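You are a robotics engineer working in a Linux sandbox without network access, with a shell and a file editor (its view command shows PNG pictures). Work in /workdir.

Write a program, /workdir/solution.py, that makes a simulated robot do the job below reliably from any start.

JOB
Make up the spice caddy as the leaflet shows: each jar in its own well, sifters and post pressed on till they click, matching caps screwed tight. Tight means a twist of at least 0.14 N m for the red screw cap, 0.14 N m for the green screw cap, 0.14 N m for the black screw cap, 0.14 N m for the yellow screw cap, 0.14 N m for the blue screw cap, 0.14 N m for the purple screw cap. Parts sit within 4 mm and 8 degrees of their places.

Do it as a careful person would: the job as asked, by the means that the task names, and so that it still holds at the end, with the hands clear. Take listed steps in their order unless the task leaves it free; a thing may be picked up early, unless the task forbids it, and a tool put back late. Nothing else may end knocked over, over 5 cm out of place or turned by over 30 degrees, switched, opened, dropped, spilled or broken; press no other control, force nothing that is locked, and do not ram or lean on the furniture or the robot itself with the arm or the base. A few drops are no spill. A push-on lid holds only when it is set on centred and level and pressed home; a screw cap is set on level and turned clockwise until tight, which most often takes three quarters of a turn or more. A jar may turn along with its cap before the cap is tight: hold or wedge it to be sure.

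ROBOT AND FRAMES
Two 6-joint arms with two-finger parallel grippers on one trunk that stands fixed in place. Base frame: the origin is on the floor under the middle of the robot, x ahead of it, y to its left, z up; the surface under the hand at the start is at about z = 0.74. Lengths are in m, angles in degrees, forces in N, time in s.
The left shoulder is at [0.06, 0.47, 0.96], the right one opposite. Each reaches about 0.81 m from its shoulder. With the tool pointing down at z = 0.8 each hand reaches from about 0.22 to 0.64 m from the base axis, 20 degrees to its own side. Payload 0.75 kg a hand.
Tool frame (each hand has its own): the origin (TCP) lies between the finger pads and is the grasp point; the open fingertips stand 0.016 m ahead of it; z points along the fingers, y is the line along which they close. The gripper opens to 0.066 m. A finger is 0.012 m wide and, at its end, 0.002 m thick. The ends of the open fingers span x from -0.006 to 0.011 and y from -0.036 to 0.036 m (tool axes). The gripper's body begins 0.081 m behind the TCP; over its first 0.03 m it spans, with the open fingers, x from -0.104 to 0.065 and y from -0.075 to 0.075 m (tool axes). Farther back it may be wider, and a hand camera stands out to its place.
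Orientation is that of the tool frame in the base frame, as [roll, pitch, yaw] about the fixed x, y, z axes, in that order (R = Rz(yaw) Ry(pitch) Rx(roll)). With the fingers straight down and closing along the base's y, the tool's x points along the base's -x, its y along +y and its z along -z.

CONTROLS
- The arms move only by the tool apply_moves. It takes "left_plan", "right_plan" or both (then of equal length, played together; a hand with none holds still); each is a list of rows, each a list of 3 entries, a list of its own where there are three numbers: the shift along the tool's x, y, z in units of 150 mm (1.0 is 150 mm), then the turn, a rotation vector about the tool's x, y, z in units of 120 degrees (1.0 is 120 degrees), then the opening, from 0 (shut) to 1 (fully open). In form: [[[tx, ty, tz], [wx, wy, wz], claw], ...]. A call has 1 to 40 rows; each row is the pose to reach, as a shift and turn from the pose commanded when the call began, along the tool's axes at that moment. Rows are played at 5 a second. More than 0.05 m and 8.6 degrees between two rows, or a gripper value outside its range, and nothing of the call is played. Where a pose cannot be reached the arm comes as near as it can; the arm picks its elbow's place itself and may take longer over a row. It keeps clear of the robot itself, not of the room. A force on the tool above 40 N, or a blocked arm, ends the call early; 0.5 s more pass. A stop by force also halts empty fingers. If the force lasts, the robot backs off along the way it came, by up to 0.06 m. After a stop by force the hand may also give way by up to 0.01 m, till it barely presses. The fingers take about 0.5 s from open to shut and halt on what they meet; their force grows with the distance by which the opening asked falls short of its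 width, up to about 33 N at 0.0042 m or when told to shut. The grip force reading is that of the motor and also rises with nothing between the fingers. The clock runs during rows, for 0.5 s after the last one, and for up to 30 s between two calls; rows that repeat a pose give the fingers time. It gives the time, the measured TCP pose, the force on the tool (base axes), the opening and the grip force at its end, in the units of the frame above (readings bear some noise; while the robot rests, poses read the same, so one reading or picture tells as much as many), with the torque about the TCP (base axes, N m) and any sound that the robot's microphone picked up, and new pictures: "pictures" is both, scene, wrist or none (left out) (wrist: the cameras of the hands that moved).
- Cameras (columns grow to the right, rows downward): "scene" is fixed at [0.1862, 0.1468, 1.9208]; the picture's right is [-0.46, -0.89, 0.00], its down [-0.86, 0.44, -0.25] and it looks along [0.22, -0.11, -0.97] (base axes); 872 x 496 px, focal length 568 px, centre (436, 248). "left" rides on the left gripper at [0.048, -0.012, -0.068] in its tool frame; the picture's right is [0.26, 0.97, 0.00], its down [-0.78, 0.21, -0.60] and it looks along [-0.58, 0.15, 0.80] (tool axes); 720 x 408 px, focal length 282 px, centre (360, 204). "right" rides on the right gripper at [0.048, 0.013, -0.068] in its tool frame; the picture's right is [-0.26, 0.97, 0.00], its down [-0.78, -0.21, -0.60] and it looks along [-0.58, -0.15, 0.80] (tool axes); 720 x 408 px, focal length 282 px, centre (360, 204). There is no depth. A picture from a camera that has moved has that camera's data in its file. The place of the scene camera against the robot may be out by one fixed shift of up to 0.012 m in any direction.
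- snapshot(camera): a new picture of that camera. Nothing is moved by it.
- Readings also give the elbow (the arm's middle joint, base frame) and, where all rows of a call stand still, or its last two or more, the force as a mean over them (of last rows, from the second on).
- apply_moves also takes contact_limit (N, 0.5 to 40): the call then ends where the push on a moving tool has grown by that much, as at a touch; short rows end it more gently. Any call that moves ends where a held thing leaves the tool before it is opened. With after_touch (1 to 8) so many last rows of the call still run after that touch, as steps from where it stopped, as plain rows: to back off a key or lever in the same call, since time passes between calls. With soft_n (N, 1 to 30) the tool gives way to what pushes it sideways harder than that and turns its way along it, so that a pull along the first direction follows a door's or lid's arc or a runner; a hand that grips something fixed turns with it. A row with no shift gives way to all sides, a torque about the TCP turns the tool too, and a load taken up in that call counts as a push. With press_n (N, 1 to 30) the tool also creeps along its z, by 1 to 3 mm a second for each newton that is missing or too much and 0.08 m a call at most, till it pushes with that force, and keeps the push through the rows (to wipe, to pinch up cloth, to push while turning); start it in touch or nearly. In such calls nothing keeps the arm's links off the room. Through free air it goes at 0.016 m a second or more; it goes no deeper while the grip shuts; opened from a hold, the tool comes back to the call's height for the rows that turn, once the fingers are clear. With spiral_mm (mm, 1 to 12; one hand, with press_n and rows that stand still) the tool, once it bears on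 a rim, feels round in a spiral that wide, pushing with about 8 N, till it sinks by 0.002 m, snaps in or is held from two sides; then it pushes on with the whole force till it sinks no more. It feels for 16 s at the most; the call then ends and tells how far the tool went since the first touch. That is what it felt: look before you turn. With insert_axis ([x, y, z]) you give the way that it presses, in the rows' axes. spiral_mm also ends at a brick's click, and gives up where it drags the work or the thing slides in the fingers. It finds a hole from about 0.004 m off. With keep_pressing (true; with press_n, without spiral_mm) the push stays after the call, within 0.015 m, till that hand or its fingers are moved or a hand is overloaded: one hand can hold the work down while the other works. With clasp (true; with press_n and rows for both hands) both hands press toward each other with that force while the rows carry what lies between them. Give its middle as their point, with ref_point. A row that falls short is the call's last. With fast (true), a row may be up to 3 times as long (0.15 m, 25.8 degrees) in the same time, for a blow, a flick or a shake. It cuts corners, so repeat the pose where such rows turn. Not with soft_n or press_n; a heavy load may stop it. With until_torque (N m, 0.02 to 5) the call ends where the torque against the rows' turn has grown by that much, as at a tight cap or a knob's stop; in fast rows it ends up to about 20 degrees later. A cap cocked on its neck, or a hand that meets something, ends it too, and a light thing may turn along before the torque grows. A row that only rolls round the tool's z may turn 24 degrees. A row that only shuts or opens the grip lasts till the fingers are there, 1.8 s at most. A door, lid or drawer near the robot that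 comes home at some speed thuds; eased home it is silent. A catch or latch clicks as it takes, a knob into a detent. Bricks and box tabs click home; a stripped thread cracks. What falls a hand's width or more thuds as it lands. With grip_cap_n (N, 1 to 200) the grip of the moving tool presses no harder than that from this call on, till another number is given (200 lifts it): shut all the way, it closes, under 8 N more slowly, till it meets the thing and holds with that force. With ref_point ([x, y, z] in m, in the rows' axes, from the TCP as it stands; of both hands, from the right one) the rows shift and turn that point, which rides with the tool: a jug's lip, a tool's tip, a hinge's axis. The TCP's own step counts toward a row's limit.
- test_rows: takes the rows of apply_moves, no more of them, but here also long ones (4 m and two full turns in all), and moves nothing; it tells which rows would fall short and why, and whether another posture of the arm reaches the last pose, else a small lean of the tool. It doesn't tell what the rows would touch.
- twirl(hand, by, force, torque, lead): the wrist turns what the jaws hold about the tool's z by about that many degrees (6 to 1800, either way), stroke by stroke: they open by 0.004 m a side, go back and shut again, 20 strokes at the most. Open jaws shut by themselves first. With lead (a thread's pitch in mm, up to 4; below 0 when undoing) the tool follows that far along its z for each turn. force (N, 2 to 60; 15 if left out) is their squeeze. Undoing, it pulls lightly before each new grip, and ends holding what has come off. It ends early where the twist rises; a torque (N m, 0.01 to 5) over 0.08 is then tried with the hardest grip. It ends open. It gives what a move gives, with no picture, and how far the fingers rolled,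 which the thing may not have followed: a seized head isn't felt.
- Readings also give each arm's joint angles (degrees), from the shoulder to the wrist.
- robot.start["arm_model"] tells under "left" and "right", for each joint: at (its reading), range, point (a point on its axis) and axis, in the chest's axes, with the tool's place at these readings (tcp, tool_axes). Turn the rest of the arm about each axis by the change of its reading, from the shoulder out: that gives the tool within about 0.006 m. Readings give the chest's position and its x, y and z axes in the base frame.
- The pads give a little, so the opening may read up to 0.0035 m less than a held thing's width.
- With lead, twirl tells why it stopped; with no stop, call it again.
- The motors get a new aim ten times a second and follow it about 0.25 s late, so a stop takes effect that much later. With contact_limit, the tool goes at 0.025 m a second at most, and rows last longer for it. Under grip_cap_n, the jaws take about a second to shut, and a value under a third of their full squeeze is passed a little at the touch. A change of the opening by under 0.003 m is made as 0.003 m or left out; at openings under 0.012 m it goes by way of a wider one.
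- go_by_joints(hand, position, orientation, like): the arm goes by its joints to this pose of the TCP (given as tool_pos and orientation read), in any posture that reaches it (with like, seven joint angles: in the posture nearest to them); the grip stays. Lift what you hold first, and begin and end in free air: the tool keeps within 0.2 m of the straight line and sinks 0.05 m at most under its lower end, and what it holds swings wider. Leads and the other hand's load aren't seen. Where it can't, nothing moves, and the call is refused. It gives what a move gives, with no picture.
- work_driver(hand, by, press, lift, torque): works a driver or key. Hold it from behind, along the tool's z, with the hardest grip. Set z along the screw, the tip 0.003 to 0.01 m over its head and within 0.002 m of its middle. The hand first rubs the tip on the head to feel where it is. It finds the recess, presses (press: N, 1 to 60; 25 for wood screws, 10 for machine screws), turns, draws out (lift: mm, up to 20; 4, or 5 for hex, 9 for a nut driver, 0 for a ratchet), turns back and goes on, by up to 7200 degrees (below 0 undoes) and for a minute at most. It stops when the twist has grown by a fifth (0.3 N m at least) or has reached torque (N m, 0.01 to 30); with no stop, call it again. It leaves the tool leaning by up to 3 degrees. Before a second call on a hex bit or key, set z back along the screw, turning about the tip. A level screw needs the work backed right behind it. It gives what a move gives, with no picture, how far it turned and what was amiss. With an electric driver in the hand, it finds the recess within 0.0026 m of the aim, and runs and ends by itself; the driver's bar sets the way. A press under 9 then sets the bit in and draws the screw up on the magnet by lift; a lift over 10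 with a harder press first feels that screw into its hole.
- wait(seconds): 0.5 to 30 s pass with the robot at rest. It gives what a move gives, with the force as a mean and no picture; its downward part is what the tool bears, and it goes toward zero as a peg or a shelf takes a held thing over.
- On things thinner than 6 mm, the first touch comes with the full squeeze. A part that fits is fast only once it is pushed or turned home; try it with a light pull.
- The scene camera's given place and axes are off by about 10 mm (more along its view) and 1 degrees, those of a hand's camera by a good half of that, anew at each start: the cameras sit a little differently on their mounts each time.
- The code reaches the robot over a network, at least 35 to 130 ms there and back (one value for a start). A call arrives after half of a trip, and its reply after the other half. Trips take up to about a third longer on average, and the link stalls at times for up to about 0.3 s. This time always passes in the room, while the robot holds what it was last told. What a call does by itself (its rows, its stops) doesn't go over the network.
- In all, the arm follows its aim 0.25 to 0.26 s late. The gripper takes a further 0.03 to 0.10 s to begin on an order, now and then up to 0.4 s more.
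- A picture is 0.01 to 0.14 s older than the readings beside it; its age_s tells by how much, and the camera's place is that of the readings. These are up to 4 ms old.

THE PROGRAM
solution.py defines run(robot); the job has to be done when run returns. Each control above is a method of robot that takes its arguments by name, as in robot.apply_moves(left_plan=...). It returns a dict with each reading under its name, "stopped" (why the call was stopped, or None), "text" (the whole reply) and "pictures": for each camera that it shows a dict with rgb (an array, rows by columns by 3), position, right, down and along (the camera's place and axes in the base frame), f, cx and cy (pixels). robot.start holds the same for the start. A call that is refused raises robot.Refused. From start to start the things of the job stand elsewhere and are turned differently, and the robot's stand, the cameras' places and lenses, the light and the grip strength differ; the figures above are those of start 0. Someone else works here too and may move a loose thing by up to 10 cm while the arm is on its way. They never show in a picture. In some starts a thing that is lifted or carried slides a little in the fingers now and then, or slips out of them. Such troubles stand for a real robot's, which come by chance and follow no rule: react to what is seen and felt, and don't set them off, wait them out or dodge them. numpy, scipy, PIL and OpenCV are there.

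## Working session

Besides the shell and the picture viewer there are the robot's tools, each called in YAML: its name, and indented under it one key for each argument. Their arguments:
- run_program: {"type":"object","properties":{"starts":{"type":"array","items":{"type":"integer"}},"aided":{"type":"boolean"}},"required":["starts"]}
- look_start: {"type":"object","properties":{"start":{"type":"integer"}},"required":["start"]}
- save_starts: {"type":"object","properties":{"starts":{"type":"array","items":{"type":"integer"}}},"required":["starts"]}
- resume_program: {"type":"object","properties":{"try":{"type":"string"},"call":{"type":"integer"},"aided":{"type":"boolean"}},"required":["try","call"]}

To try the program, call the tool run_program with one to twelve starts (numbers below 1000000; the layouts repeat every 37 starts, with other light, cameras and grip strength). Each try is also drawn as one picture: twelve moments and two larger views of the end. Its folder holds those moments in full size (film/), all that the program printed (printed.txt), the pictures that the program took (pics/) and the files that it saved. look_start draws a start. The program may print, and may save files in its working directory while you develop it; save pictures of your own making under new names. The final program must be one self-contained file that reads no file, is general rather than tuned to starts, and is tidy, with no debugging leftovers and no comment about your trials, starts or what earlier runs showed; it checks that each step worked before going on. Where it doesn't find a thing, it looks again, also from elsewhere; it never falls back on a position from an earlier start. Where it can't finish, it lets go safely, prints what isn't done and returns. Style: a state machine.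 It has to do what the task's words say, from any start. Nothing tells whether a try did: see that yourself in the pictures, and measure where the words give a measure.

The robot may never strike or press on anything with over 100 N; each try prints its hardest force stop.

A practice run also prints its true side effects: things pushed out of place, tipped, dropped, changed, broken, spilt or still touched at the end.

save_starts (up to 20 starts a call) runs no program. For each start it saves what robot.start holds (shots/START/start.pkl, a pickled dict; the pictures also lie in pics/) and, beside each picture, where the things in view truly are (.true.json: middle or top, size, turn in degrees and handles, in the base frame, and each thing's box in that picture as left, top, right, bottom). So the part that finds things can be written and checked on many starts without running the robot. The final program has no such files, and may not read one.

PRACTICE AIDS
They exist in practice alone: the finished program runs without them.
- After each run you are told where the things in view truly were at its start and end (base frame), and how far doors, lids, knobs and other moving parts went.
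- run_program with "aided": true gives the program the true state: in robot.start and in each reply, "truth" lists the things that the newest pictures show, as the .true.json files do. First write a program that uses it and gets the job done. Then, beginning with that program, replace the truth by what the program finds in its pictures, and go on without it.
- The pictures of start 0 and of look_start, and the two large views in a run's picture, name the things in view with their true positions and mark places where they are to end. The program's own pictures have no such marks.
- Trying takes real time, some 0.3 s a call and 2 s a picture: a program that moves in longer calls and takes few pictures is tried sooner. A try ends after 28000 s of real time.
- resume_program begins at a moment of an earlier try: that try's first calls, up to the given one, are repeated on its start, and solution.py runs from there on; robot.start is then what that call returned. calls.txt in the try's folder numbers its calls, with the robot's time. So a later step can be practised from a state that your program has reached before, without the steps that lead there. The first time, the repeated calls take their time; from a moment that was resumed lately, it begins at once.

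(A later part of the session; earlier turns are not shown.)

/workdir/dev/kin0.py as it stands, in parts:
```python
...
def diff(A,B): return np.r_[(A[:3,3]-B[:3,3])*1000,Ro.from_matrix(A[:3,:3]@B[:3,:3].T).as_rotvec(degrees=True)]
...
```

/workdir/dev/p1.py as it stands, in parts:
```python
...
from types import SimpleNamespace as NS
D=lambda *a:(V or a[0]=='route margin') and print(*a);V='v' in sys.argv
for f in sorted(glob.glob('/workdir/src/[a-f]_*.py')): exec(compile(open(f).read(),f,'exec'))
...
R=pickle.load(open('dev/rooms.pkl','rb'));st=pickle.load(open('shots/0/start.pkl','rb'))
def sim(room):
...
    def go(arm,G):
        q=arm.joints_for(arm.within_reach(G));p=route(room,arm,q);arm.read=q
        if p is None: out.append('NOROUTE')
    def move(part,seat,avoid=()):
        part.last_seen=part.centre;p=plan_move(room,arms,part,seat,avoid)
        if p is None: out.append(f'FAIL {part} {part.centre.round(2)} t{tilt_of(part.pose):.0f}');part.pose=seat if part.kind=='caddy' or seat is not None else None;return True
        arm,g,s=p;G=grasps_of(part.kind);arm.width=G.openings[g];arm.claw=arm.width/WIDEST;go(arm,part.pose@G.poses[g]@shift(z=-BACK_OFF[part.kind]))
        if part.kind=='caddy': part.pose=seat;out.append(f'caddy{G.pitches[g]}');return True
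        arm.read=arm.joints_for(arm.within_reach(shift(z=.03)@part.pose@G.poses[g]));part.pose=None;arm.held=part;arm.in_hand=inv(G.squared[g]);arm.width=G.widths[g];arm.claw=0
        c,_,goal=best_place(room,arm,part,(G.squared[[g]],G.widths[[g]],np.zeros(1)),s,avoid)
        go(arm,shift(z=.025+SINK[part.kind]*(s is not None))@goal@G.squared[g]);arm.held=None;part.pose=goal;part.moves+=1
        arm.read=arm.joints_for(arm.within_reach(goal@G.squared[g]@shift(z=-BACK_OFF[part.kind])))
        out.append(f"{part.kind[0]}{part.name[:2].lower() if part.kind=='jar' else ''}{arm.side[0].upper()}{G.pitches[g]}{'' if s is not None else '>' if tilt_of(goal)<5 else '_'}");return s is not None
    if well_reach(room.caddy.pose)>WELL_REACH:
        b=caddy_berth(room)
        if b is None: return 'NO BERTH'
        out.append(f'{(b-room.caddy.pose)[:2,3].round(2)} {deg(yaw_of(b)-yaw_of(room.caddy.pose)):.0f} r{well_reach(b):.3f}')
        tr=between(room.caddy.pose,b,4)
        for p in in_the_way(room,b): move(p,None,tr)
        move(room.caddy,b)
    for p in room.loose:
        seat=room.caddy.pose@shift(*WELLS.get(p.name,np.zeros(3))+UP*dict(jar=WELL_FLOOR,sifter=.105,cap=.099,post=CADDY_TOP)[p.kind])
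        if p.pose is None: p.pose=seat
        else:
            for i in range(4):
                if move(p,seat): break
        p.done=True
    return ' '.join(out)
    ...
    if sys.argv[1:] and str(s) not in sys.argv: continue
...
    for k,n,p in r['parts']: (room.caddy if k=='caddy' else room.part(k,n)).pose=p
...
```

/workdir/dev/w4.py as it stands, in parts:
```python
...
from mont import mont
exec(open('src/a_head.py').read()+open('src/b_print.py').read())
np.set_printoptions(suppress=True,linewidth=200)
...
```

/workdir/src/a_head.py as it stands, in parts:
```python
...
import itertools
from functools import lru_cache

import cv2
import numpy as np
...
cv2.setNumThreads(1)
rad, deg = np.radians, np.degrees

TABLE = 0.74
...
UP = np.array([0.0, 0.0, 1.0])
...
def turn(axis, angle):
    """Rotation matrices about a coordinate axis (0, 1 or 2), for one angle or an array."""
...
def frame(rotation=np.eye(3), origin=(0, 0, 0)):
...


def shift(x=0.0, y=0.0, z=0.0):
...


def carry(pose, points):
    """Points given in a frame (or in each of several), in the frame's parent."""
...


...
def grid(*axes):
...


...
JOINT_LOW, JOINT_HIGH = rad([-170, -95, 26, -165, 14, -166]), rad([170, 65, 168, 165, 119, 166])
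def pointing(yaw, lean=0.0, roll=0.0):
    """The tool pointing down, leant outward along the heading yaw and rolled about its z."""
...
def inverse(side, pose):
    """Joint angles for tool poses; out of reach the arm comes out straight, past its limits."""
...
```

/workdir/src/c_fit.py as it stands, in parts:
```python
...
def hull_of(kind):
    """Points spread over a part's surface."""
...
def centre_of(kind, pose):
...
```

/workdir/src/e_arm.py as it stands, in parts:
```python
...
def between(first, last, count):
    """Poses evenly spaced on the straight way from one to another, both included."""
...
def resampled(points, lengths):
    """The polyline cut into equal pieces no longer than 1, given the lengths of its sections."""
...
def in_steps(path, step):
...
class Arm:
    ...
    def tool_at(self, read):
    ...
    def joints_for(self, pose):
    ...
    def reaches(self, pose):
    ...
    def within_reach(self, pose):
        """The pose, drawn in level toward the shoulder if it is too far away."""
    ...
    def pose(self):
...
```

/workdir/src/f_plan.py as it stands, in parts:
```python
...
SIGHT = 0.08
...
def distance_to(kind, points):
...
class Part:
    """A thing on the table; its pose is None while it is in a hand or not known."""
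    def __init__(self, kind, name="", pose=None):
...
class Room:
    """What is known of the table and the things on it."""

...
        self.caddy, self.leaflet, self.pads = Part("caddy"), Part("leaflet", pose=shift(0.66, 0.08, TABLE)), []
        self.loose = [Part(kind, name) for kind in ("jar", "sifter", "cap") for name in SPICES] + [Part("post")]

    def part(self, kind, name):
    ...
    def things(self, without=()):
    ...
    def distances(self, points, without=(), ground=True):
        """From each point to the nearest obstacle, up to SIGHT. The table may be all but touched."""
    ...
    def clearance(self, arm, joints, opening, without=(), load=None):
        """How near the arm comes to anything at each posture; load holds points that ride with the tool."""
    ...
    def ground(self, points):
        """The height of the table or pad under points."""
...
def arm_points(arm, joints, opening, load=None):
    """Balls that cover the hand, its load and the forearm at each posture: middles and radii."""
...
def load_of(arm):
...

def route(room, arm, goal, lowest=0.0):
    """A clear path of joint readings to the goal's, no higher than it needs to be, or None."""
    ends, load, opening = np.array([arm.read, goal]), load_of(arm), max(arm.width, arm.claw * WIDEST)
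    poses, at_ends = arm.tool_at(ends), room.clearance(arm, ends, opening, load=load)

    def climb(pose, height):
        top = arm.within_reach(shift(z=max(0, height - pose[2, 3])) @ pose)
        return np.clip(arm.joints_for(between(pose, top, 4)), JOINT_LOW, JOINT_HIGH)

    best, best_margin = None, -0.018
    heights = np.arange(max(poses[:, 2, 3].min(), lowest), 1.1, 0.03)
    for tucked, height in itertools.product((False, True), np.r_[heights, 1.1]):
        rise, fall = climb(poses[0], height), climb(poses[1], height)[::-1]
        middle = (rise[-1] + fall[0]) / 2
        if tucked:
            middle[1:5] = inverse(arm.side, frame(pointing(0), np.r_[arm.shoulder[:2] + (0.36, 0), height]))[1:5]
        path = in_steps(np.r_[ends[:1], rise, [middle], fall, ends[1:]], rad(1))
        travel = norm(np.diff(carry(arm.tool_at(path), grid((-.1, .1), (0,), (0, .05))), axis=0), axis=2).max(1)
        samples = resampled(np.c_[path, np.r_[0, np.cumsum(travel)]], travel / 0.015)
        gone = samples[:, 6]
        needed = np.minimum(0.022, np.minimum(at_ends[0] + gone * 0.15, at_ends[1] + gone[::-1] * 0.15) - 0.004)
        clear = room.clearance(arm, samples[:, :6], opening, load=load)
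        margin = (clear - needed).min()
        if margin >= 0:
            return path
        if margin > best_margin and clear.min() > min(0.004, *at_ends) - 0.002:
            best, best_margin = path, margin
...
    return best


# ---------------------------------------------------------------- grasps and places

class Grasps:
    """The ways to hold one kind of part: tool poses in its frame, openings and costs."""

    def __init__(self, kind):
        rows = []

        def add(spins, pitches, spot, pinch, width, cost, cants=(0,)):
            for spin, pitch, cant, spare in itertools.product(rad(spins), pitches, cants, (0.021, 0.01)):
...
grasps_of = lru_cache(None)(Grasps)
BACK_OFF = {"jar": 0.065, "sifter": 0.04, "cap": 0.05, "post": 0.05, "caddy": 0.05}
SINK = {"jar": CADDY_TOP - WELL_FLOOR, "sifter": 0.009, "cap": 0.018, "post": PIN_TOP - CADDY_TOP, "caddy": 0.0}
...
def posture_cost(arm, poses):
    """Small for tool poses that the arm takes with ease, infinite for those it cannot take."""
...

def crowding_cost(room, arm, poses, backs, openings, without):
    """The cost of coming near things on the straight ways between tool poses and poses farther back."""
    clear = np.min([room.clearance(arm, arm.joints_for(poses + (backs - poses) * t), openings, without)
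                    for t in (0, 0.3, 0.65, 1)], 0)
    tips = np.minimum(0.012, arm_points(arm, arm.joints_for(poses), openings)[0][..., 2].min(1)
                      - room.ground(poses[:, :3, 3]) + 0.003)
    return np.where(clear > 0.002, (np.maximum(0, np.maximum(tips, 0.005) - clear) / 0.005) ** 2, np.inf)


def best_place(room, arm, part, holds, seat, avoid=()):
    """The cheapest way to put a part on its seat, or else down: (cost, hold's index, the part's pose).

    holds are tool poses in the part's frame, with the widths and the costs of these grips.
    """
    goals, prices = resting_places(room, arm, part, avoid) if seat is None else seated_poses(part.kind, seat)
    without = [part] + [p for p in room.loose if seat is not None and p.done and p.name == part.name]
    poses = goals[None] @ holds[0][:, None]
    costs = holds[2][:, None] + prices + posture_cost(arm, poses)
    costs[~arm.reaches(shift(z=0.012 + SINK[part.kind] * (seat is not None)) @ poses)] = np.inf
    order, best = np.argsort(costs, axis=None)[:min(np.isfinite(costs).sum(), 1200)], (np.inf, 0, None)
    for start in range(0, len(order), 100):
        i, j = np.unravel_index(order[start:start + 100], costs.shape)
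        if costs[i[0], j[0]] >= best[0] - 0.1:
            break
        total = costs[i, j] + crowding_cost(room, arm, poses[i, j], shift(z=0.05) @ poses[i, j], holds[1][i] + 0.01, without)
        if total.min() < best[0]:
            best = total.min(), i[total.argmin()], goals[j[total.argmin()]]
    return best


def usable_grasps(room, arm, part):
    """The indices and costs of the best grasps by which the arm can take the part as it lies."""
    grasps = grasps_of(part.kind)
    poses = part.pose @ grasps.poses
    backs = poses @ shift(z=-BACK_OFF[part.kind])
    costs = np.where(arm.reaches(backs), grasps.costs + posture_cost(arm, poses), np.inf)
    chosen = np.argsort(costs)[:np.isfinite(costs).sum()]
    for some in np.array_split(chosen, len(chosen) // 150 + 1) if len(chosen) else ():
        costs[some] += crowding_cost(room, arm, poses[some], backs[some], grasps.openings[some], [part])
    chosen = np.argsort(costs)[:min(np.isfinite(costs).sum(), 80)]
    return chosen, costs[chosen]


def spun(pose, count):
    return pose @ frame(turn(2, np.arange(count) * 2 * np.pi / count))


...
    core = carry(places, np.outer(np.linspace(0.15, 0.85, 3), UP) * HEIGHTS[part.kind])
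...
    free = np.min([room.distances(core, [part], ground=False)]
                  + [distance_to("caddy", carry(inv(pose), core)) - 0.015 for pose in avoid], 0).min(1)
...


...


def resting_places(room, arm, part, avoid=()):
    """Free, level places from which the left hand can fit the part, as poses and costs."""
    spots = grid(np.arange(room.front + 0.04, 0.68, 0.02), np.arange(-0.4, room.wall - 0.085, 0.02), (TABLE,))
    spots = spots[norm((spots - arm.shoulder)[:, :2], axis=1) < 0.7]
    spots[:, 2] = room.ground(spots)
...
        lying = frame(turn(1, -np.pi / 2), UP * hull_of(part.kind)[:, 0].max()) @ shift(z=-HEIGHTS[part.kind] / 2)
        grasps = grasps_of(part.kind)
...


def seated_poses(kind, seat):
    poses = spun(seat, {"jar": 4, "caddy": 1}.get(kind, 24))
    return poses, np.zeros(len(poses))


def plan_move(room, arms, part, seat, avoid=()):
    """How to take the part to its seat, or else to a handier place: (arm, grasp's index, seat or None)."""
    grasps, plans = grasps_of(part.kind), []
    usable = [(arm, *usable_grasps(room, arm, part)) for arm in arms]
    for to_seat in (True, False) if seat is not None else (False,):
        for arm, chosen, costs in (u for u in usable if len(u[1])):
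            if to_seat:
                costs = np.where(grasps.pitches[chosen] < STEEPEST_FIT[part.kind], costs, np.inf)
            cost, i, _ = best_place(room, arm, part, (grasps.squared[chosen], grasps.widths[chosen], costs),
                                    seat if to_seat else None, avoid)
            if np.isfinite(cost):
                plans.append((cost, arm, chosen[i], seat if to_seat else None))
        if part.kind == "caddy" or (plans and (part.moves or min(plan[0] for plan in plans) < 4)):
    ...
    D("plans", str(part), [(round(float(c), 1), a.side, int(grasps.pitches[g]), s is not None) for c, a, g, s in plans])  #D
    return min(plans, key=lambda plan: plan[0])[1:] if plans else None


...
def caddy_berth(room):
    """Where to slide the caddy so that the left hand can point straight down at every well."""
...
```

```bash
cd /workdir && python3 - <<'EOF'
import re
s=open('src/f_plan.py').read()
a=s.index('def resting_places');b=s.index('def seated_poses')
new='''def free_places(room, part, places, avoid):
    """The cost of the clutter round each pose of a part; infinite where it cannot rest."""
    core = carry(places, np.outer(np.linspace(0.15, 0.85, 3), UP) * HEIGHTS[part.kind])
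    around = (core[:, :, None] + turn(2, np.arange(8) * np.pi / 4)[:, :, 0] * 0.034).reshape(len(core), -1, 3)
    free = np.min([room.distances(core, [part], ground=False)]
                  + [distance_to("caddy", carry(inv(pose), core)) - 0.015 for pose in avoid], 0).min(1)
    good = (free > 0.038) & (np.ptp(room.ground(around), axis=1) == 0) & (around[..., 0].min(1) > room.front)
    return np.where(good, 40 * (SIGHT - free) + 0.5 * norm(core[:, 1] - part.last_seen, axis=1), np.inf)


def cheapest(costs, count):
    return np.argsort(costs)[:min(count, np.isfinite(costs).sum())]


def resting_places(room, arm, part, avoid=()):
    """Free, level places from which the left hand can fit the part, as poses and costs."""
    spots = grid(np.arange(room.front + 0.04, 0.68, 0.02), np.arange(-0.4, room.wall - 0.085, 0.02), (TABLE,))
    spots = spots[norm((spots - arm.shoulder)[:, :2], axis=1) < 0.7]
    spots[:, 2] = room.ground(spots)
    choices = []
    if part.kind != "post":
        radius = norm((spots - room.fitter.shoulder)[:, :2], axis=1)
        places = frame(origin=spots)
        costs = (3 + free_places(room, part, places, avoid) + np.clip(12 * (radius - 0.5), 0, 3)
                 + 20 * np.maximum(0, 0.33 - radius) + np.where((radius < 0.64) | (len(avoid) > 0), 0, np.inf))
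        choices += [(spun(places[k], 16), costs[k]) for k in cheapest(costs, 60)[::3]]
    if part.kind in ("jar", "post"):
        lying = frame(turn(1, -np.pi / 2), UP * hull_of(part.kind)[:, 0].max()) @ shift(z=-HEIGHTS[part.kind] / 2)
        grasps = grasps_of(part.kind)
        slanted = (grasps.pitches == 45) & ((lying @ grasps.poses)[:, 2, 2] < -0.7)
        regrasp = np.where(slanted, grasps.costs, np.inf).argmin()
        for heading in rad(np.arange(0, 360, 30)):
            places = frame(turn(2, heading), spots[::3]) @ lying
            tools = places @ grasps.poses[regrasp]
            backs = tools @ shift(z=-BACK_OFF[part.kind])
            costs = 6 + free_places(room, part, places, avoid) + posture_cost(room.fitter, np.array([tools, backs])).mean(0)
            some = cheapest(costs, 12)
            if len(some):
                costs = costs[some] + crowding_cost(room, room.fitter, tools[some], backs[some], WIDEST, [part])
                choices += [(spun(places[some[k]], 4 if part.kind == "jar" else 24), costs[k]) for k in cheapest(costs, 4)]
    return (np.concatenate([np.zeros((0, 4, 4))] + [poses for poses, _ in choices]),
            np.array([cost for poses, cost in choices for _ in poses]))


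'''
s=s[:a]+new+s[b:]
s=s.replace('''    def __init__(self):
        self.front, self.wall = 0.2, 0.59
''','''    def __init__(self, fitter):
        self.fitter, self.front, self.wall = fitter, 0.2, 0.59
''')
s=s.replace('''    return best


# ---------------------------------------------------------------- grasps''','''    D("route margin", round(best_margin, 4), at_ends.round(3), poses[:, :3, 3].round(2).tolist(), deg(ends).round().tolist())  #D
    return best


# ---------------------------------------------------------------- grasps''')
open('src/f_plan.py','w').write(s)
s=open('dev/p1.py').read()
s=s.replace("arms=[Arm(NS(start=st),h) for h in SHOULDERS];out=[]","arms=[Arm(NS(start=st),h) for h in SHOULDERS];out=[];room.fitter=arms[0]").replace("room=Room()","room=Room(None)")
s=s.replace("D=lambda *a:V and print(*a)","D=lambda *a:(V or a[0]=='route margin') and print(*a)")
open('dev/p1.py','w').write(s)
EOF
time python3 dev/p1.py
```

```text
route margin -0.0021 [0.022 0.014] [[0.35, 0.04, 0.89], [0.46, 0.52, 0.89]] [[-56.0, 38.0, 67.0, -0.0, 76.0, 28.0], [7.0, 16.0, 103.0, 0.0, 61.0, 104.0]]
route margin -0.018 [0.033 0.019] [[0.46, 0.52, 0.85], [0.34, 0.12, 0.87]] [[7.0, 20.0, 105.0, 0.0, 55.0, 104.0], [-52.0, 25.0, 91.0, -0.0, 64.0, 33.0]]
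route margin -0.0081 [0.021 0.011] [[0.47, 0.33, 0.83], [0.47, 0.41, 0.82]] [[-30.0, 36.0, 88.0, 27.0, 74.0, -131.0], [11.0, 33.0, 103.0, -50.0, 65.0, -48.0]]
route margin -0.0024 [0.03  0.008] [[0.41, 0.44, 0.8], [0.39, 0.12, 0.96]] [[-13.0, 39.0, 92.0, 15.0, 85.0, 18.0], [-33.0, 44.0, 52.0, -37.0, 110.0, 122.0]]
38 [-0.15  0.05] 0 r0.570 jpeL45> cL10> caddy10 jonL0 FAIL salt jar [0.6  0.26 0.76] t91 jmuL0 jpeL0 NOROUTE jthL0 jpaL120_ jpaL45 sR20 sR10> sL10 sR0> sL10 sR10 sR20 cL0 cR10> cL20 cR0> cL20 cR20 cR20 cR10> cL20 pL45 16s
route margin -0.0095 [0.022 0.028] [[0.39, 0.09, 0.89], [0.47, 0.61, 0.82]] [[-49.0, 34.0, 73.0, 0.0, 73.0, -45.0], [12.0, 27.0, 100.0, 20.0, 53.0, 80.0]]
route margin -0.002 [0.016 0.028] [[0.47, 0.63, 0.79], [0.39, 0.49, 0.8]] [[14.0, 32.0, 100.0, 21.0, 48.0, 80.0], [13.0, 16.0, 128.0, -26.0, 34.0, -86.0]]
route margin -0.0007 [0.021 0.018] [[0.48, 0.42, 0.83], [0.52, 0.49, 0.82]] [[-21.0, 24.0, 110.0, 41.0, 49.0, -109.0], [15.0, 53.0, 63.0, -31.0, 97.0, -40.0]]
39 [-0.1   0.07] 0 r0.572 jonL0> jsaL30> FAIL post [0.45 0.23 0.76] t90 caddy0 jonL0 jsaL0 jpeL0 jthL105_ jthL45 jpaL120_ jpaL45 sR0> sL0 sR10> sL0 sR0> sL0 sL0 sR0> sL0 sR0> sL0 cR42> cL0 cR42> cL0 cR0> cL0 cR20 cL10 cR0> cL0 21s
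route margin -0.018 [0.008 0.016] [[0.43, 0.19, 0.79], [0.55, 0.54, 0.79]] [[-38.0, 35.0, 92.0, 1.0, 53.0, -133.0], [8.0, 40.0, 83.0, 0.0, 57.0, 8.0]]
route margin -0.018 [0.015 0.022] [[0.55, 0.54, 0.83], [0.52, 0.28, 0.89]] [[8.0, 36.0, 82.0, 0.0, 62.0, 8.0], [-23.0, 32.0, 76.0, 0.0, 72.0, 68.0]]
route margin -0.018 [0.031 0.015] [[0.5, 0.08, 0.83], [0.53, 0.54, 0.82]] [[-44.0, 51.0, 54.0, 8.0, 68.0, -46.0], [10.0, 26.0, 102.0, -4.0, 37.0, 12.0]]
route margin -0.018 [0.016 0.028] [[0.55, 0.54, 0.79], [0.55, 0.13, 0.79]] [[9.0, 33.0, 98.0, -4.0, 35.0, 12.0], [-31.0, 58.0, 50.0, -14.0, 66.0, 64.0]]
route margin -0.0049 [0.025 0.023] [[0.34, 0.22, 0.91], [0.29, 0.56, 0.81]] [[-42.0, -0.0, 124.0, -2.0, 36.0, 5.0], [14.0, 3.0, 142.0, 14.0, 37.0, 163.0]]
route margin -0.018 [0.017 0.029] [[0.28, 0.56, 0.79], [0.46, 0.43, 0.8]] [[16.0, 7.0, 143.0, 16.0, 32.0, 162.0], [-6.0, 27.0, 107.0, -0.0, 46.0, -36.0]]
route margin -0.0025 [0.034 0.008] [[0.46, 0.43, 0.8], [0.4, 0.12, 0.96]] [[3.0, 52.0, 70.0, -19.0, 99.0, -23.0], [-61.0, 41.0, 58.0, 39.0, 104.0, -119.0]]
44 [-0.16  0.08] -0 r0.572 NOROUTE jonL90_ NOROUTE jthL0> jpaL0> sL10> caddy10 NOROUTE NOROUTE jonL75_ jonL45 jsaL0 jmuL0 jpeL30 jthL0 jpaL0 sR20 sR0> sL20 sL30 sL0 cR20 cR0> cL20 cR0> cL20 cR30 cR0> cL20 cR30> cL20 NOROUTE pL90_ pL45 19s
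route margin -0.0048 [0.022 0.028] [[0.39, 0.17, 0.89], [0.49, 0.61, 0.83]] [[-42.0, 23.0, 91.0, -0.0, 65.0, 48.0], [11.0, 31.0, 93.0, 19.0, 59.0, 72.0]]
route margin -0.0004 [0.014 0.028] [[0.49, 0.63, 0.79], [0.37, 0.47, 0.8]] [[13.0, 35.0, 94.0, 20.0, 54.0, 72.0], [10.0, 13.0, 134.0, -28.0, 31.0, -86.0]]
route margin -0.0024 [0.024 0.008] [[0.56, 0.4, 0.8], [0.44, 0.17, 0.96]] [[-18.0, 32.0, 108.0, 77.0, 27.0, 53.0], [-52.0, 46.0, 50.0, 37.0, 111.0, -122.0]]
45 [-0.07  0.08] 0 r0.569 jsaL0> jpeL0> jthL0> caddy0 jonL0 jsaL0 jmuL0 jpeL0 jthL0 jpaL105_ jpaL45 sR10> sL10 sR0> sL20 sR10> sL10 sR20 sL10 sR20> sL10 cR20> cL10 cL0 cR0> cL0 cR20 cR0> cL0 cR10> cL0 pL45 20s
route margin -0.0177 [0.015 0.014] [[0.46, 0.13, 0.83], [0.54, 0.62, 0.82]] [[-40.0, 43.0, 69.0, 0.0, 68.0, -40.0], [9.0, 30.0, 100.0, 39.0, 34.0, 104.0]]
route margin -0.018 [0.005 0.016] [[0.56, 0.64, 0.79], [0.38, 0.6, 0.79]] [[12.0, 37.0, 94.0, 39.0, 32.0, 107.0], [31.0, 15.0, 142.0, -101.0, 15.0, -51.0]]
route margin -0.018 [0.005 0.018] [[0.34, 0.6, 0.82], [0.42, 0.6, 0.81]] [[35.0, 4.0, 147.0, -79.0, 17.0, -70.0], [14.0, 49.0, 73.0, 10.0, 101.0, 12.0]]
route margin -0.018 [0.015 0.025] [[0.38, 0.6, 0.79], [0.49, 0.09, 0.86]] [[16.0, 44.0, 88.0, 11.0, 92.0, 12.0], [-29.0, 38.0, 83.0, -56.0, 48.0, 96.0]]
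route margin -0.0049 [0.03  0.028] [[0.65, 0.23, 0.79], [0.37, 0.47, 0.8]] [[-16.0, 54.0, 61.0, -27.0, 42.0, -108.0], [19.0, 21.0, 126.0, -38.0, 51.0, -43.0]]
route margin -0.0076 [0.027 0.037] [[0.4, 0.25, 0.91], [0.41, 0.63, 0.81]] [[-33.0, 14.0, 101.0, 0.0, 65.0, -3.0], [8.0, 28.0, 111.0, 42.0, 55.0, -15.0]]
route margin -0.0025 [0.033 0.008] [[0.44, 0.47, 0.8], [0.44, 0.17, 0.96]] [[-8.0, 49.0, 76.0, 15.0, 97.0, 18.0], [-52.0, 46.0, 49.0, 37.0, 111.0, -121.0]]
46 [-0.07  0.08] 0 r0.571 jsaL0> caddy0 NOROUTE jonL120_ NOROUTE NOROUTE jonL45 jsaL0 jpeL0 jthL120_ jthL45 jpaL0 sR0> sL20 sL0 sL0 sR20 cR0> cL0 cR0> cL0 cR0> cL0 cR30 cR10> cL0 cR0> cL0 pL75_ pL45 19s
route margin -0.0007 [0.022 0.025] [[0.41, 0.53, 0.85], [0.34, 0.2, 0.87]] [[9.0, 12.0, 118.0, 0.0, 50.0, -40.0], [-44.0, 15.0, 108.0, -0.0, 58.0, 43.0]]
route margin -0.0037 [0.033 0.007] [[0.41, 0.37, 0.8], [0.39, 0.13, 0.96]] [[-20.0, 48.0, 78.0, 7.0, 99.0, 8.0], [-33.0, 46.0, 50.0, -36.0, 112.0, 123.0]]
48 [-0.11  0.02] 0 r0.569 jonL0> jsaL0> jpeL0> caddy0 jonL0 jsaL0 jpeL0 jthL0 jpaL0 sR20 sR0> sL10 sR0> sL10 sR10 sR20 sR10> sL10 cR20 cR0> cL10 cR0> cL10 cR10 cR30 cR10> cL10 pL90_ pL45 19s
route margin -0.0009 [0.02  0.028] [[0.39, 0.16, 0.84], [0.4, 0.44, 0.85]] [[-43.0, 29.0, 91.0, 0.0, 60.0, 51.0], [-5.0, 10.0, 121.0, 0.0, 49.0, -5.0]]
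route margin -0.0089 [0.023 0.024] [[0.39, 0.22, 0.84], [0.48, 0.52, 0.84]] [[-37.0, 22.0, 103.0, -0.0, 54.0, -44.0], [7.0, 24.0, 102.0, -0.0, 55.0, 7.0]]
route margin -0.008 [0.012 0.032] [[0.48, 0.52, 0.88], [0.37, -0.04, 0.8]] [[7.0, 20.0, 99.0, -0.0, 61.0, 7.0], [-61.0, 54.0, 54.0, 8.0, 61.0, 143.0]]
route margin -0.0107 [0.032 0.008] [[0.38, -0.05, 0.79], [0.38, 0.54, 0.78]] [[-61.0, 57.0, 51.0, 8.0, 62.0, 144.0], [13.0, 23.0, 117.0, -1.0, 49.0, -2.0]]
route margin -0.0151 [0.003 0.031] [[0.39, 0.54, 0.8], [0.49, 0.09, 0.83]] [[13.0, 22.0, 115.0, -0.0, 52.0, -2.0], [-44.0, 49.0, 58.0, 8.0, 66.0, -46.0]]
route margin -0.0066 [0.022 0.012] [[0.35, 0.12, 0.89], [0.48, 0.52, 0.88]] [[-51.0, 24.0, 90.0, -0.0, 66.0, 39.0], [7.0, 20.0, 99.0, -0.0, 61.0, 7.0]]
route margin -0.0042 [0.028 0.025] [[0.48, 0.52, 0.84], [0.35, 0.2, 0.87]] [[7.0, 23.0, 101.0, -0.0, 55.0, 7.0], [-43.0, 16.0, 106.0, -0.0, 58.0, 47.0]]
route margin -0.0089 [0.032 0.015] [[0.43, 0.12, 0.9], [0.38, 0.54, 0.8]] [[-43.0, 27.0, 82.0, -0.0, 61.0, 3.0], [12.0, 16.0, 125.0, 0.0, 39.0, -3.0]]
route margin -0.005 [0.015 0.025] [[0.38, 0.54, 0.79], [0.44, 0.2, 0.9]] [[12.0, 18.0, 126.0, 0.0, 37.0, -3.0], [-35.0, 26.0, 84.0, 0.0, 69.0, -5.0]]
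route margin -0.0025 [0.034 0.008] [[0.47, 0.43, 0.8], [0.39, 0.12, 0.96]] [[3.0, 53.0, 68.0, -19.0, 101.0, -23.0], [-61.0, 42.0, 57.0, 39.0, 105.0, -119.0]]
50 [-0.15  0.07] 1 r0.573 jthL0> jpaL0> sL10> caddy10 jsaL0 jmuL0 jthL0 jpaL0 sR20 sR0> sL10 sL0 sR10 sR30 sR0> sL10 cR20 cR30> cL10 cR0> cL10 cR10 cR20 pL90_ pL45 17s
route margin -0.0086 [0.033 0.016] [[0.36, 0.17, 0.84], [0.5, 0.54, 0.84]] [[-45.0, 24.0, 100.0, -0.0, 55.0, -9.0], [9.0, 27.0, 96.0, -0.0, 57.0, 9.0]]
route margin -0.0009 [0.012 0.022] [[0.5, 0.54, 0.88], [0.57, 0.23, 0.88]] [[9.0, 23.0, 93.0, -0.0, 63.0, 9.0], [-25.0, 49.0, 47.0, 0.0, 83.0, -17.0]]
route margin -0.0048 [0.022 0.012] [[0.45, 0.21, 0.89], [0.5, 0.54, 0.88]] [[-34.0, 27.0, 85.0, -0.0, 68.0, 56.0], [9.0, 23.0, 93.0, -0.0, 63.0, 9.0]]
route margin -0.018 [0.016 0.025] [[0.5, 0.54, 0.84], [0.36, 0.05, 0.87]] [[9.0, 27.0, 96.0, -0.0, 58.0, 9.0], [-55.0, 37.0, 71.0, -0.0, 72.0, 35.0]]
route margin -0.0024 [0.033 0.007] [[0.47, 0.43, 0.8], [0.4, 0.13, 0.96]] [[3.0, 53.0, 68.0, -19.0, 100.0, -23.0], [-30.0, 41.0, 59.0, -39.0, 103.0, 119.0]]
54 [-0.18  0.09] -12 r0.571 jpeL0> jthL0> sR0> caddy20 jonL0 jsaL0 jmuL0 NOROUTE jpeL0 jthL0 jpaL15 sR20 sR0> sL20 sR0> sL20 sR10 sL20 cR20 cR10> cL20 cR0> cL20 cR10 cR30 cR30> cL20 pL75_ pL45 16s
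route margin -0.0108 [0.032 0.019] [[0.36, 0.03, 0.79], [0.55, 0.58, 0.78]] [[-57.0, 48.0, 68.0, 1.0, 64.0, 4.0], [13.0, 42.0, 80.0, -0.0, 58.0, 5.0]]
route margin -0.018 [0.029 0.033] [[0.55, 0.58, 0.8], [0.48, 0.14, 0.83]] [[13.0, 40.0, 80.0, -0.0, 60.0, 5.0], [-38.0, 44.0, 68.0, -0.0, 69.0, -35.0]]
route margin -0.0011 [0.022 0.016] [[0.45, 0.21, 0.89], [0.43, 0.57, 0.88]] [[-34.0, 27.0, 85.0, -0.0, 68.0, 59.0], [9.0, 22.0, 98.0, 11.0, 75.0, -145.0]]
route margin -0.0174 [0.016 0.025] [[0.41, 0.58, 0.84], [0.35, 0.05, 0.87]] [[11.0, 23.0, 104.0, 12.0, 68.0, -145.0], [-47.0, 25.0, 98.0, -33.0, 41.0, 68.0]]
route margin -0.0095 [0.022 0.028] [[0.35, 0.13, 0.89], [0.32, 0.61, 0.83]] [[-49.0, 23.0, 91.0, -0.0, 65.0, 44.0], [19.0, 8.0, 131.0, 21.0, 44.0, 62.0]]
route margin -0.0118 [0.028 0.014] [[0.4, 0.43, 0.83], [0.43, 0.49, 0.82]] [[-15.0, 11.0, 125.0, 22.0, 42.0, 89.0], [17.0, 39.0, 92.0, -29.0, 86.0, -31.0]]
route margin -0.0064 [0.029 0.025] [[0.55, 0.58, 0.79], [0.35, 0.05, 0.9]] [[13.0, 41.0, 80.0, 0.0, 58.0, -25.0], [-55.0, 35.0, 70.0, 0.0, 75.0, -7.0]]
route margin -0.0024 [0.033 0.007] [[0.44, 0.45, 0.8], [0.4, 0.13, 0.96]] [[6.0, 47.0, 79.0, -17.0, 95.0, -19.0], [-31.0, 42.0, 57.0, -38.0, 105.0, 120.0]]
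57 [-0.12  0.03] 0 r0.568 jonL0> sL0> NOROUTE caddy0 jonL0 jsaL0 jmuL0 jpeL30 jthL0 jpaL105_ jpaL45 sR20 sR0> sL10 sR10> sL10 sL0 sR0> sL10 cR20 cR0> cL10 cR0> cL10 cR10 cR10> cL10 cR10> cL10 pL90_ pL45 20s
route margin -0.0008 [0.031 0.024] [[0.37, 0.01, 0.79], [0.58, 0.54, 0.78]] [[-56.0, 51.0, 62.0, 3.0, 66.0, 2.0], [8.0, 48.0, 69.0, -0.0, 63.0, 8.0]]
route margin -0.0017 [0.03  0.031] [[0.58, 0.54, 0.8], [0.47, 0.08, 0.83]] [[8.0, 46.0, 69.0, -0.0, 65.0, 8.0], [-46.0, 46.0, 64.0, 8.0, 63.0, -47.0]]
route margin -0.0076 [0.022 0.012] [[0.46, 0.22, 0.89], [0.47, 0.54, 0.88]] [[-32.0, 28.0, 84.0, -0.0, 68.0, 59.0], [10.0, 20.0, 99.0, 0.0, 61.0, -1.0]]
route margin -0.018 [0.013 0.025] [[0.47, 0.54, 0.84], [0.36, 0.06, 0.87]] [[10.0, 23.0, 101.0, 0.0, 55.0, -1.0], [-53.0, 36.0, 72.0, -0.0, 72.0, 38.0]]
route margin -0.0041 [0.029 0.025] [[0.58, 0.54, 0.79], [0.37, 0.14, 0.9]] [[8.0, 47.0, 69.0, 0.0, 64.0, -22.0], [-47.0, 24.0, 89.0, 0.0, 68.0, -1.0]]
60 [-0.11  0.1 ] 0 r0.571 jsaL0> jthL60> jpaL0> sL0> cR0> FAIL post [0.59 0.22 0.76] t90 caddy10 jonL0 jsaL0 jmuL0 NOROUTE jpeL0 jthL0 jpaL0 sR0> sL20 sR10> sL20 sR0> sL20 sR10 sL0 sL20 cR0> cL20 cR30> cL20 cR0> cL20 cR10 cR0> cL20 cL10 19s
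real	3m6.487s
user	3m4.755s
sys	0m0.381s
```

```bash
cd /workdir && python3 - <<'EOF'
s=open('src/f_plan.py').read()
a=s.index('def route(');b=s.index('# ---------------------------------------------------------------- grasps')
new='''def route(room, arm, goal, lowest=0.0):
    """A clear path of joint readings to the goal's, no higher than it needs to be, or None."""
    ends, load, opening = np.array([arm.read, goal]), load_of(arm), max(arm.width, arm.claw * WIDEST)
    poses, at_ends = arm.tool_at(ends), room.clearance(arm, ends, opening, load=load)

    def climb(pose, height):
        top = arm.within_reach(shift(z=max(0, height - pose[2, 3])) @ pose)
        return arm.joints_for(between(pose, top, 4)[1:])

    def judged(vias):
        """How much clearance the path through the vias lacks, whether it is safe, and the path."""
        path = in_steps(np.r_[ends[:1], np.clip(vias, JOINT_LOW, JOINT_HIGH), ends[1:]], rad(1))
        marks = carry(arm.tool_at(path), grid((-.1, .1), (0,), (0, .05)))
        travel = norm(np.diff(marks, axis=0), axis=2).max(1)
        samples = resampled(np.c_[path, np.r_[0, np.cumsum(travel)]], travel / 0.015)
        gone, clear = samples[:, 6], room.clearance(arm, samples[:, :6], opening, load=load)
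        needed = np.minimum(0.022, np.minimum(at_ends[0] + gone * 0.1, at_ends[1] + gone[::-1] * 0.1) - 0.005)
        lack = np.maximum(0, needed - clear)
        return (lack ** 2).sum(), lack.max() < 0.014 and clear.min() > min(0.004, *at_ends) - 0.002, path, vias

    best = (np.inf,)
    heights = np.arange(max(poses[:, 2, 3].min(), lowest), 1.1, 0.03)
    for tucked, height in itertools.product((False, True), np.r_[heights, 1.1]):
        rise, fall = climb(poses[0], height), climb(poses[1], height)[::-1]
        middle = (rise[-1] + fall[0]) / 2
        if tucked:
            middle[1:5] = inverse(arm.side, frame(pointing(0), np.r_[arm.shoulder[:2] + (0.36, 0), height]))[1:5]
        best = min(best, judged(np.r_[rise, [middle], fall]), key=first)
        if best[0] == 0:
            break
    for _ in range(250):
        if best[0] < 0.003 ** 2:
            break
        bump = np.exp(-0.5 * ((np.arange(7) - room.chance.integers(7)) / room.chance.uniform(0.3, 1.5)) ** 2)
        best = min(best, judged(best[3] + np.outer(bump, room.chance.normal(0, rad([3, 3, 3, 7, 6, 10])))), key=first)
    if best[0]:  #D
        D("route margin", round(best[0] ** .5, 4), best[1], _, at_ends.round(3), poses[:, :3, 3].round(2).tolist())  #D
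    return best[2] if best[1] else None


'''
s=s[:a]+new+s[b:]
s=s.replace('''self.fitter, self.front, self.wall = fitter, 0.2, 0.59
''','''self.fitter, self.front, self.wall = fitter, 0.2, 0.59
        self.chance = np.random.default_rng(0)
''')
a=s.index('def resting_places');b=s.index('def seated_poses')
new='''def table_spots(room, arm):
    spots = grid(np.arange(room.front + 0.04, 0.68, 0.02), np.arange(-0.4, room.wall - 0.085, 0.02), (TABLE,))
    spots = spots[norm((spots - arm.shoulder)[:, :2], axis=1) < 0.7]
    return np.c_[spots[:, :2], room.ground(spots)]


def standing_places(room, arm, part, avoid):
    """Free, level places from which the fitting hand can take the part upright: poses and costs."""
    places = frame(origin=table_spots(room, arm))
    radius = norm((places[:, :3, 3] - room.fitter.shoulder)[:, :2], axis=1)
    costs = (3 + free_places(room, part, places, avoid) + np.clip(12 * (radius - 0.5), 0, 3)
             + 20 * np.maximum(0, 0.33 - radius) + np.where((radius < 0.64) | (len(avoid) > 0), 0, np.inf))
    chosen = cheapest(costs, 60)[::3]
    return spun(places[chosen], 16), np.repeat(costs[chosen], 16)


def lying_places(room, arm, part, avoid):
    """Free places to lay the part down, best so that the fitting hand can take it slantwise by its top."""
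    lying = frame(turn(1, -np.pi / 2), UP * hull_of(part.kind)[:, 0].max()) @ shift(z=-HEIGHTS[part.kind] / 2)
    grasps, spots, count = grasps_of(part.kind), table_spots(room, arm), 4 if part.kind == "jar" else 24
    slanted = (grasps.pitches == 45) & ((lying @ grasps.poses)[:, 2, 2] < -0.7)
    regrasp, poses, prices = grasps.poses[np.where(slanted, grasps.costs, np.inf).argmin()], [], []
    for heading in rad(np.arange(0, 360, 30)):
        places = frame(turn(2, heading), spots) @ lying
        tools, backs = places @ regrasp, places @ regrasp @ shift(z=-BACK_OFF[part.kind])
        costs, onward = 6 + free_places(room, part, places, avoid), posture_cost(room.fitter, np.array([tools, backs])).mean(0)
        some = cheapest(costs + np.minimum(onward, 12), 40)
        onward = onward[some] + crowding_cost(room, room.fitter, tools[some], backs[some], 0.054, [part])
        costs = costs[some] + np.minimum(onward, 12)
        poses.append(spun(places[some[cheapest(costs, 6)]], count))
        prices.append(np.repeat(costs[cheapest(costs, 6)], count))
    return np.concatenate(poses), np.concatenate(prices)


'''
s=s[:a]+new+s[b:]
s=s.replace('''def spun(pose, count):
    return pose @ frame(turn(2, np.arange(count) * 2 * np.pi / count))''','''def spun(poses, count):
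    return (poses[..., None, :, :] @ frame(turn(2, np.arange(count) * 2 * np.pi / count))).reshape(-1, 4, 4)''')
a=s.index('def crowding_cost');b=s.index('def usable_grasps')
new='''def crowding_cost(room, arm, poses, backs, openings, without):
    """The cost of coming near things on the straight ways between tool poses and poses farther back."""
    clear = np.min([room.clearance(arm, arm.joints_for(poses + (backs - poses) * t), openings, without)
                    for t in (0, 0.3, 0.65, 1)], 0)
    points = arm_points(arm, arm.joints_for(poses), openings)[0]
    ample = np.clip(points[..., 2].min(1) - room.ground(poses[:, :3, 3]) + 0.003, 0.005, 0.012)
    under_sill = np.clip((points[..., 1].max(1) - room.wall + 0.07) / 0.03, 0, 1.5)
    return np.where(clear > 0.002, (np.maximum(0, ample - clear) / 0.005) ** 2 + under_sill, np.inf)


def best_of(room, arm, holds, goals, prices, rise, without):
    """The cheapest pair of a hold and a goal for a part, to be set down from rise above it."""
    poses = goals[None] @ holds[0][:, None]
    costs = holds[2][:, None] + prices + posture_cost(arm, poses)
    costs[~arm.reaches(shift(z=rise) @ poses)] = np.inf
    order, best = cheapest(costs.ravel(), 1200), (np.inf, 0, None)
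    for start in range(0, len(order), 100):
        i, j = np.unravel_index(order[start:start + 100], costs.shape)
        if costs[i[0], j[0]] >= best[0] - 0.1:
            break
        total = costs[i, j] + crowding_cost(room, arm, poses[i, j], shift(z=0.05) @ poses[i, j], holds[1][i] + 0.01, without)
        if total.min() < best[0]:
            best = total.min(), i[total.argmin()], goals[j[total.argmin()]]
    return best


def best_place(room, arm, part, holds, seat, avoid=()):
    """The cheapest way to put a part on its seat, or else down: (cost, hold's index, the part's pose).

    holds are tool poses in the part's frame, with the widths and the costs of these grips.
    """
    if seat is not None:
        goals = spun(seat, {"jar": 4, "caddy": 1}.get(part.kind, 24))
        beneath = [p for p in room.loose if p.done and p.name == part.name]
        return best_of(room, arm, holds, goals, 0, 0.012 + SINK[part.kind], [part] + beneath)
    best = (np.inf, 0, None)
    for places in {"jar": (standing_places, lying_places), "post": (lying_places,)}.get(part.kind, (standing_places,)):
        if best[0] > 8:
            best = min(best, best_of(room, arm, holds, *places(room, arm, part, avoid), 0.012, [part]), key=first)
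    return best


'''
s=s[:a]+new+s[b:]
a=s.index('def seated_poses');b=s.index('def plan_move')
s=s[:a]+s[b:]
s=s.replace("key=lambda plan: plan[0]","key=first")
open('src/f_plan.py','w').write(s)
s=open('src/a_head.py').read()
s=s.replace("from functools import lru_cache\n","from functools import lru_cache\nfrom operator import itemgetter\n").replace("rad, deg = np.radians, np.degrees","rad, deg, by_cost = np.radians, np.degrees, itemgetter(0)")
open('src/a_head.py','w').write(s)
s=open('src/f_plan.py').read().replace("key=first","key=by_cost");open('src/f_plan.py','w').write(s)
EOF
time python3 dev/p1.py | cut -c1-330
```

```text
38 [-0.15  0.05] 0 r0.570 jpeL45> cL10> caddy10 jonL0 jsaL105_ jsaL105_ jsaL105_ jsaL105_ jmuL0 jpeL0 jthL0 jpaL120_ jpaL45 sR20 sR10> sL10 sR0> sL10 sR10 sR20 cL0 cR10> cL20 cR0> cL20 cR20 cR20 cR10> cL20 pL45 22s
39 [-0.1   0.07] 0 r0.572 jonL0> jsaL30> pL75_ caddy0 jonL0 jsaL0 jpeL0 jthL105_ jthL45 jpaL120_ jpaL45 sR10> sL0 sR10> sL0 sR10> sL0 sL0 sR20> sL0 sR20> sL0 cR42> cL0 cR42> cL0 cR20> cL0 cR20 cL10 cR0> cL10 pL90_ pL45 26s
route margin 0.0009 True 18 [0.021 0.015] [[0.53, 0.21, 0.84], [0.53, 0.54, 0.84]]
route margin 0.0012 True 0 [0.015 0.032] [[0.53, 0.54, 0.88], [0.35, -0.01, 0.8]]
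route margin 0.0006 True 12 [0.022 0.015] [[0.35, 0.12, 0.89], [0.53, 0.54, 0.88]]
route margin 0.0006 True 7 [0.025 0.023] [[0.34, 0.22, 0.91], [0.29, 0.56, 0.81]]
44 [-0.16  0.08] -0 r0.572 jonL75_ jthL0> jpaL0> sL10> caddy10 jonL60> jonL0 jsaL0 jmuL0 jpeL30 jthL0 jpaL0 sR20 sR0> sL20 sL30 sL0 cR20 cR0> cL20 cR0> cL20 cR30 cR0> cL20 cR30> cL20 pL90_ pL45 19s
route margin 0.0009 True 2 [0.022 0.028] [[0.39, 0.17, 0.89], [0.49, 0.61, 0.83]]
45 [-0.07  0.08] 0 r0.569 jsaL0> jpeL0> jthL0> caddy0 jonL0 jsaL0 jmuL0 jpeL0 jthL0 jpaL105_ jpaL45 sR10> sL10 sR0> sL20 sR10> sL10 sR20 sL10 sR20> sL10 cR20> cL10 cL0 cR0> cL0 cR20 cR0> cL0 cR10> cL0 pL45 18s
route margin 0.0006 True 17 [0.005 0.025] [[0.56, 0.64, 0.79], [0.29, 0.27, 0.79]]
46 [-0.07  0.08] 0 r0.571 jsaL0> caddy0 jonL120_ jonL45 jsaL0 jpeL0 jthL120_ jthL45 jpaL0 sR0> sL20 sL0 sL0 sR20 cR0> cL0 cR0> cL0 cR0> cL0 cR30 cR10> cL0 cR0> cL0 pL75_ pL45 18s
route margin 0.0011 True 0 [0.022 0.025] [[0.41, 0.53, 0.85], [0.34, 0.2, 0.87]]
route margin 0.0004 True 0 [0.034 0.007] [[0.42, 0.48, 0.8], [0.39, 0.13, 0.96]]
48 [-0.11  0.02] 0 r0.569 jonL0> jsaL0> jpeL0> caddy0 jonL0 jsaL0 jpeL0 jthL0 jpaL0 sR20 sR0> sL10 sR0> sL10 sR10 sR20 sR10> sL10 cR20 cR0> cL10 cR0> cL10 cR10 cR30 cR10> cL10 pL90_ pL45 17s
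route margin 0.0021 True 6 [0.02  0.031] [[0.48, 0.52, 0.88], [0.36, -0.04, 0.79]]
route margin 0.0023 True 0 [0.032 0.032] [[0.43, 0.12, 0.9], [0.36, 0.53, 0.8]]
route margin 0.0008 True 0 [0.033 0.025] [[0.36, 0.54, 0.79], [0.44, 0.2, 0.9]]
50 [-0.15  0.07] 1 r0.573 jthL0> jpaL0> sL20> caddy10 jsaL0 jmuL0 jthL0 jpaL0 sR20 sR0> sL10 sL10 sR10 sR30 sR0> sL10 cR20 cR30> cL10 cR0> cL10 cR10 cR20 pL90_ pL45 17s
54 [-0.18  0.09] -12 r0.571 jpeL0> jthL0> sR0> caddy20 jonL0 jsaL0 jmuL0 jpeL0 jthL0 jpaL15 sR20 sR0> sL20 sR0> sL20 sR10 sL20 cR20 cR10> cL20 cR0> cL20 cR10 cR30 cR30> cL20 pL75_ pL45 15s
route margin 0.0021 True 0 [0.022 0.02 ] [[0.45, 0.21, 0.89], [0.43, 0.57, 0.86]]
57 [-0.12  0.03] 0 r0.568 jonL0> sL10> caddy0 jonL0 jsaL0 jmuL0 jpeL30 jthL0 jpaL105_ jpaL45 sR20 sR0> sL10 sR10> sL10 sL10 sR0> sL10 cR20 cR0> cL10 cR0> cL10 cR10 cR10> cL10 cR10> cL10 pL90_ pL45 21s
route margin 0.0029 True 61 [0.013 0.025] [[0.47, 0.54, 0.84], [0.36, 0.06, 0.87]]
60 [-0.11  0.1 ] 0 r0.571 jsaL0> jthL60> jpaL0> sL10> cR0> pL105_ caddy10 jonL0 jsaL0 jmuL0 jpeL0 jthL0 jpaL0 sR0> sL20 sR10> sL20 sR0> sL20 sR10 sL10 sL20 cR0> cL20 cR30> cL20 cR0> cL20 cR10 cR0> cL20 cL10 pL90_ pL45 21s
real	3m15.471s
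user	3m10.806s
sys	0m0.610s
```

```bash
cd /workdir && cat > /tmp/dbg.py <<'EOF'
import sys
sys.argv=['x','none']
exec(open('dev/p1.py').read())
r=R[38];room=Room(None);room.front,room.wall=r['edges'];room.leaflet.pose=r['leaflet'];room.pads=[Part('pad',pose=p) for p in r['pads']]
for k,n,p in r['parts']: (room.caddy if k=='caddy' else room.part(k,n)).pose=p
arms=[Arm(NS(start=st),h) for h in SHOULDERS];room.fitter=arm=arms[0]
room.caddy.pose=caddy_berth(room)
for p in room.things(): print(p,p.pose[:3,3].round(2),end='; ')
print(room.front,room.wall,[p.pose[:2,3].round(2) for p in room.pads])
part=room.part('jar','SALT');part.last_seen=part.centre
P,c=lying_places(room,arm,part,())
ch,co=usable_grasps(room,arm,part);G=grasps_of('jar');print([(int(G.pitches[g]),round(x,1)) for g,x in zip(ch,co)][:20])
for p,x in list(zip(P,c))[::12]: print(centre_of('jar',p)[:2].round(2),round(deg(np.arctan2(p[1,2],p[0,2]))),round(x,1),end=' | ')
EOF
python3 /tmp/dbg.py; python3 dev/p1.py 38 v | grep -i salt | head -6 | cut -c1-200
```

```text
caddy [0.39 0.12 0.74]; leaflet [0.69 0.02 0.74]; onion jar [0.35 0.34 0.75]; salt jar [0.56 0.29 0.76]; mustard jar [0.52 0.46 0.75]; pepper jar [0.39 0.23 0.76]; thyme jar [0.46 0.52 0.75]; paprika jar [0.66 0.43 0.76]; onion sifter [ 0.5  -0.21  0.75]; salt sifter [ 0.31 -0.39  0.75]; mustard sifter [ 0.36 -0.5   0.74]; pepper sifter [ 0.34 -0.11  0.74]; thyme sifter [ 0.57 -0.12  0.74]; onion cap [ 0.37 -0.03  0.74]; salt cap [ 0.5  -0.13  0.74]; mustard cap [ 0.5  -0.37  0.75]; pepper cap [ 0.66 -0.32  0.74]; thyme cap [ 0.32 -0.29  0.75]; paprika cap [ 0.66 -0.39  0.74]; post [0.3  0.52 0.75]; 0.25155400499704156 0.6439278920868969 [array([ 0.46, -0.29]), array([0.48, 0.4 ])]
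[(105, np.float64(2.7)), (105, np.float64(3.1)), (120, np.float64(3.1)), (120, np.float64(3.3)), (105, np.float64(3.6)), (105, np.float64(4.0)), (120, np.float64(4.0)), (120, np.float64(4.2)), (135, np.float64(4.8)), (135, np.float64(4.9)), (120, np.float64(5.0)), (135, np.float64(5.5)), (90, np.float64(5.6)), (135, np.float64(5.7)), (135, np.float64(5.7)), (135, np.float64(5.8)), (120, np.float64(5.8)), (105, np.float64(5.9)), (120, np.float64(6.4)), (135, np.float64(6.4))]
[0.59 0.26] 180 18.0 | [0.59 0.2 ] 180 18.0 | [0.55 0.36] -150 6.6 | [0.65 0.28] -150 7.2 | [0.57 0.4 ] -120 7.8 | [0.55 0.38] -120 9.4 | [0.59 0.44] -90 8.5 | [0.61 0.22] -90 18.0 | [0.47 0.36] -60 7.8 | [0.61 0.24] -60 18.0 | [0.41 0.38] -30 8.1 | [0.59 0.22] -30 18.0 | [0.59 0.26] 0 18.0 | [0.59 0.2 ] 0 18.0 | [0.61 0.26] 30 18.0 | [0.59 0.22] 30 18.0 | [0.61 0.24] 60 18.0 | [0.59 0.22] 60 18.0 | [0.57 0.2 ] 90 6.6 | [0.59 0.22] 90 6.7 | [0.61 0.22] 120 6.5 | [0.59 0.18] 120 6.6 | [0.59 0.24] 150 18.0 | [0.59 0.18] 150 18.0 | plans salt jar [(20.7, 'left', 105, False)]
plans salt jar [(20.7, 'left', 105, False)]
plans salt jar [(20.7, 'left', 105, False)]
plans salt jar [(20.7, 'left', 105, False)]
plans salt sifter [(5.6, 'right', 10, False)]
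plans salt sifter [(0.2, 'left', 10, True)]
```

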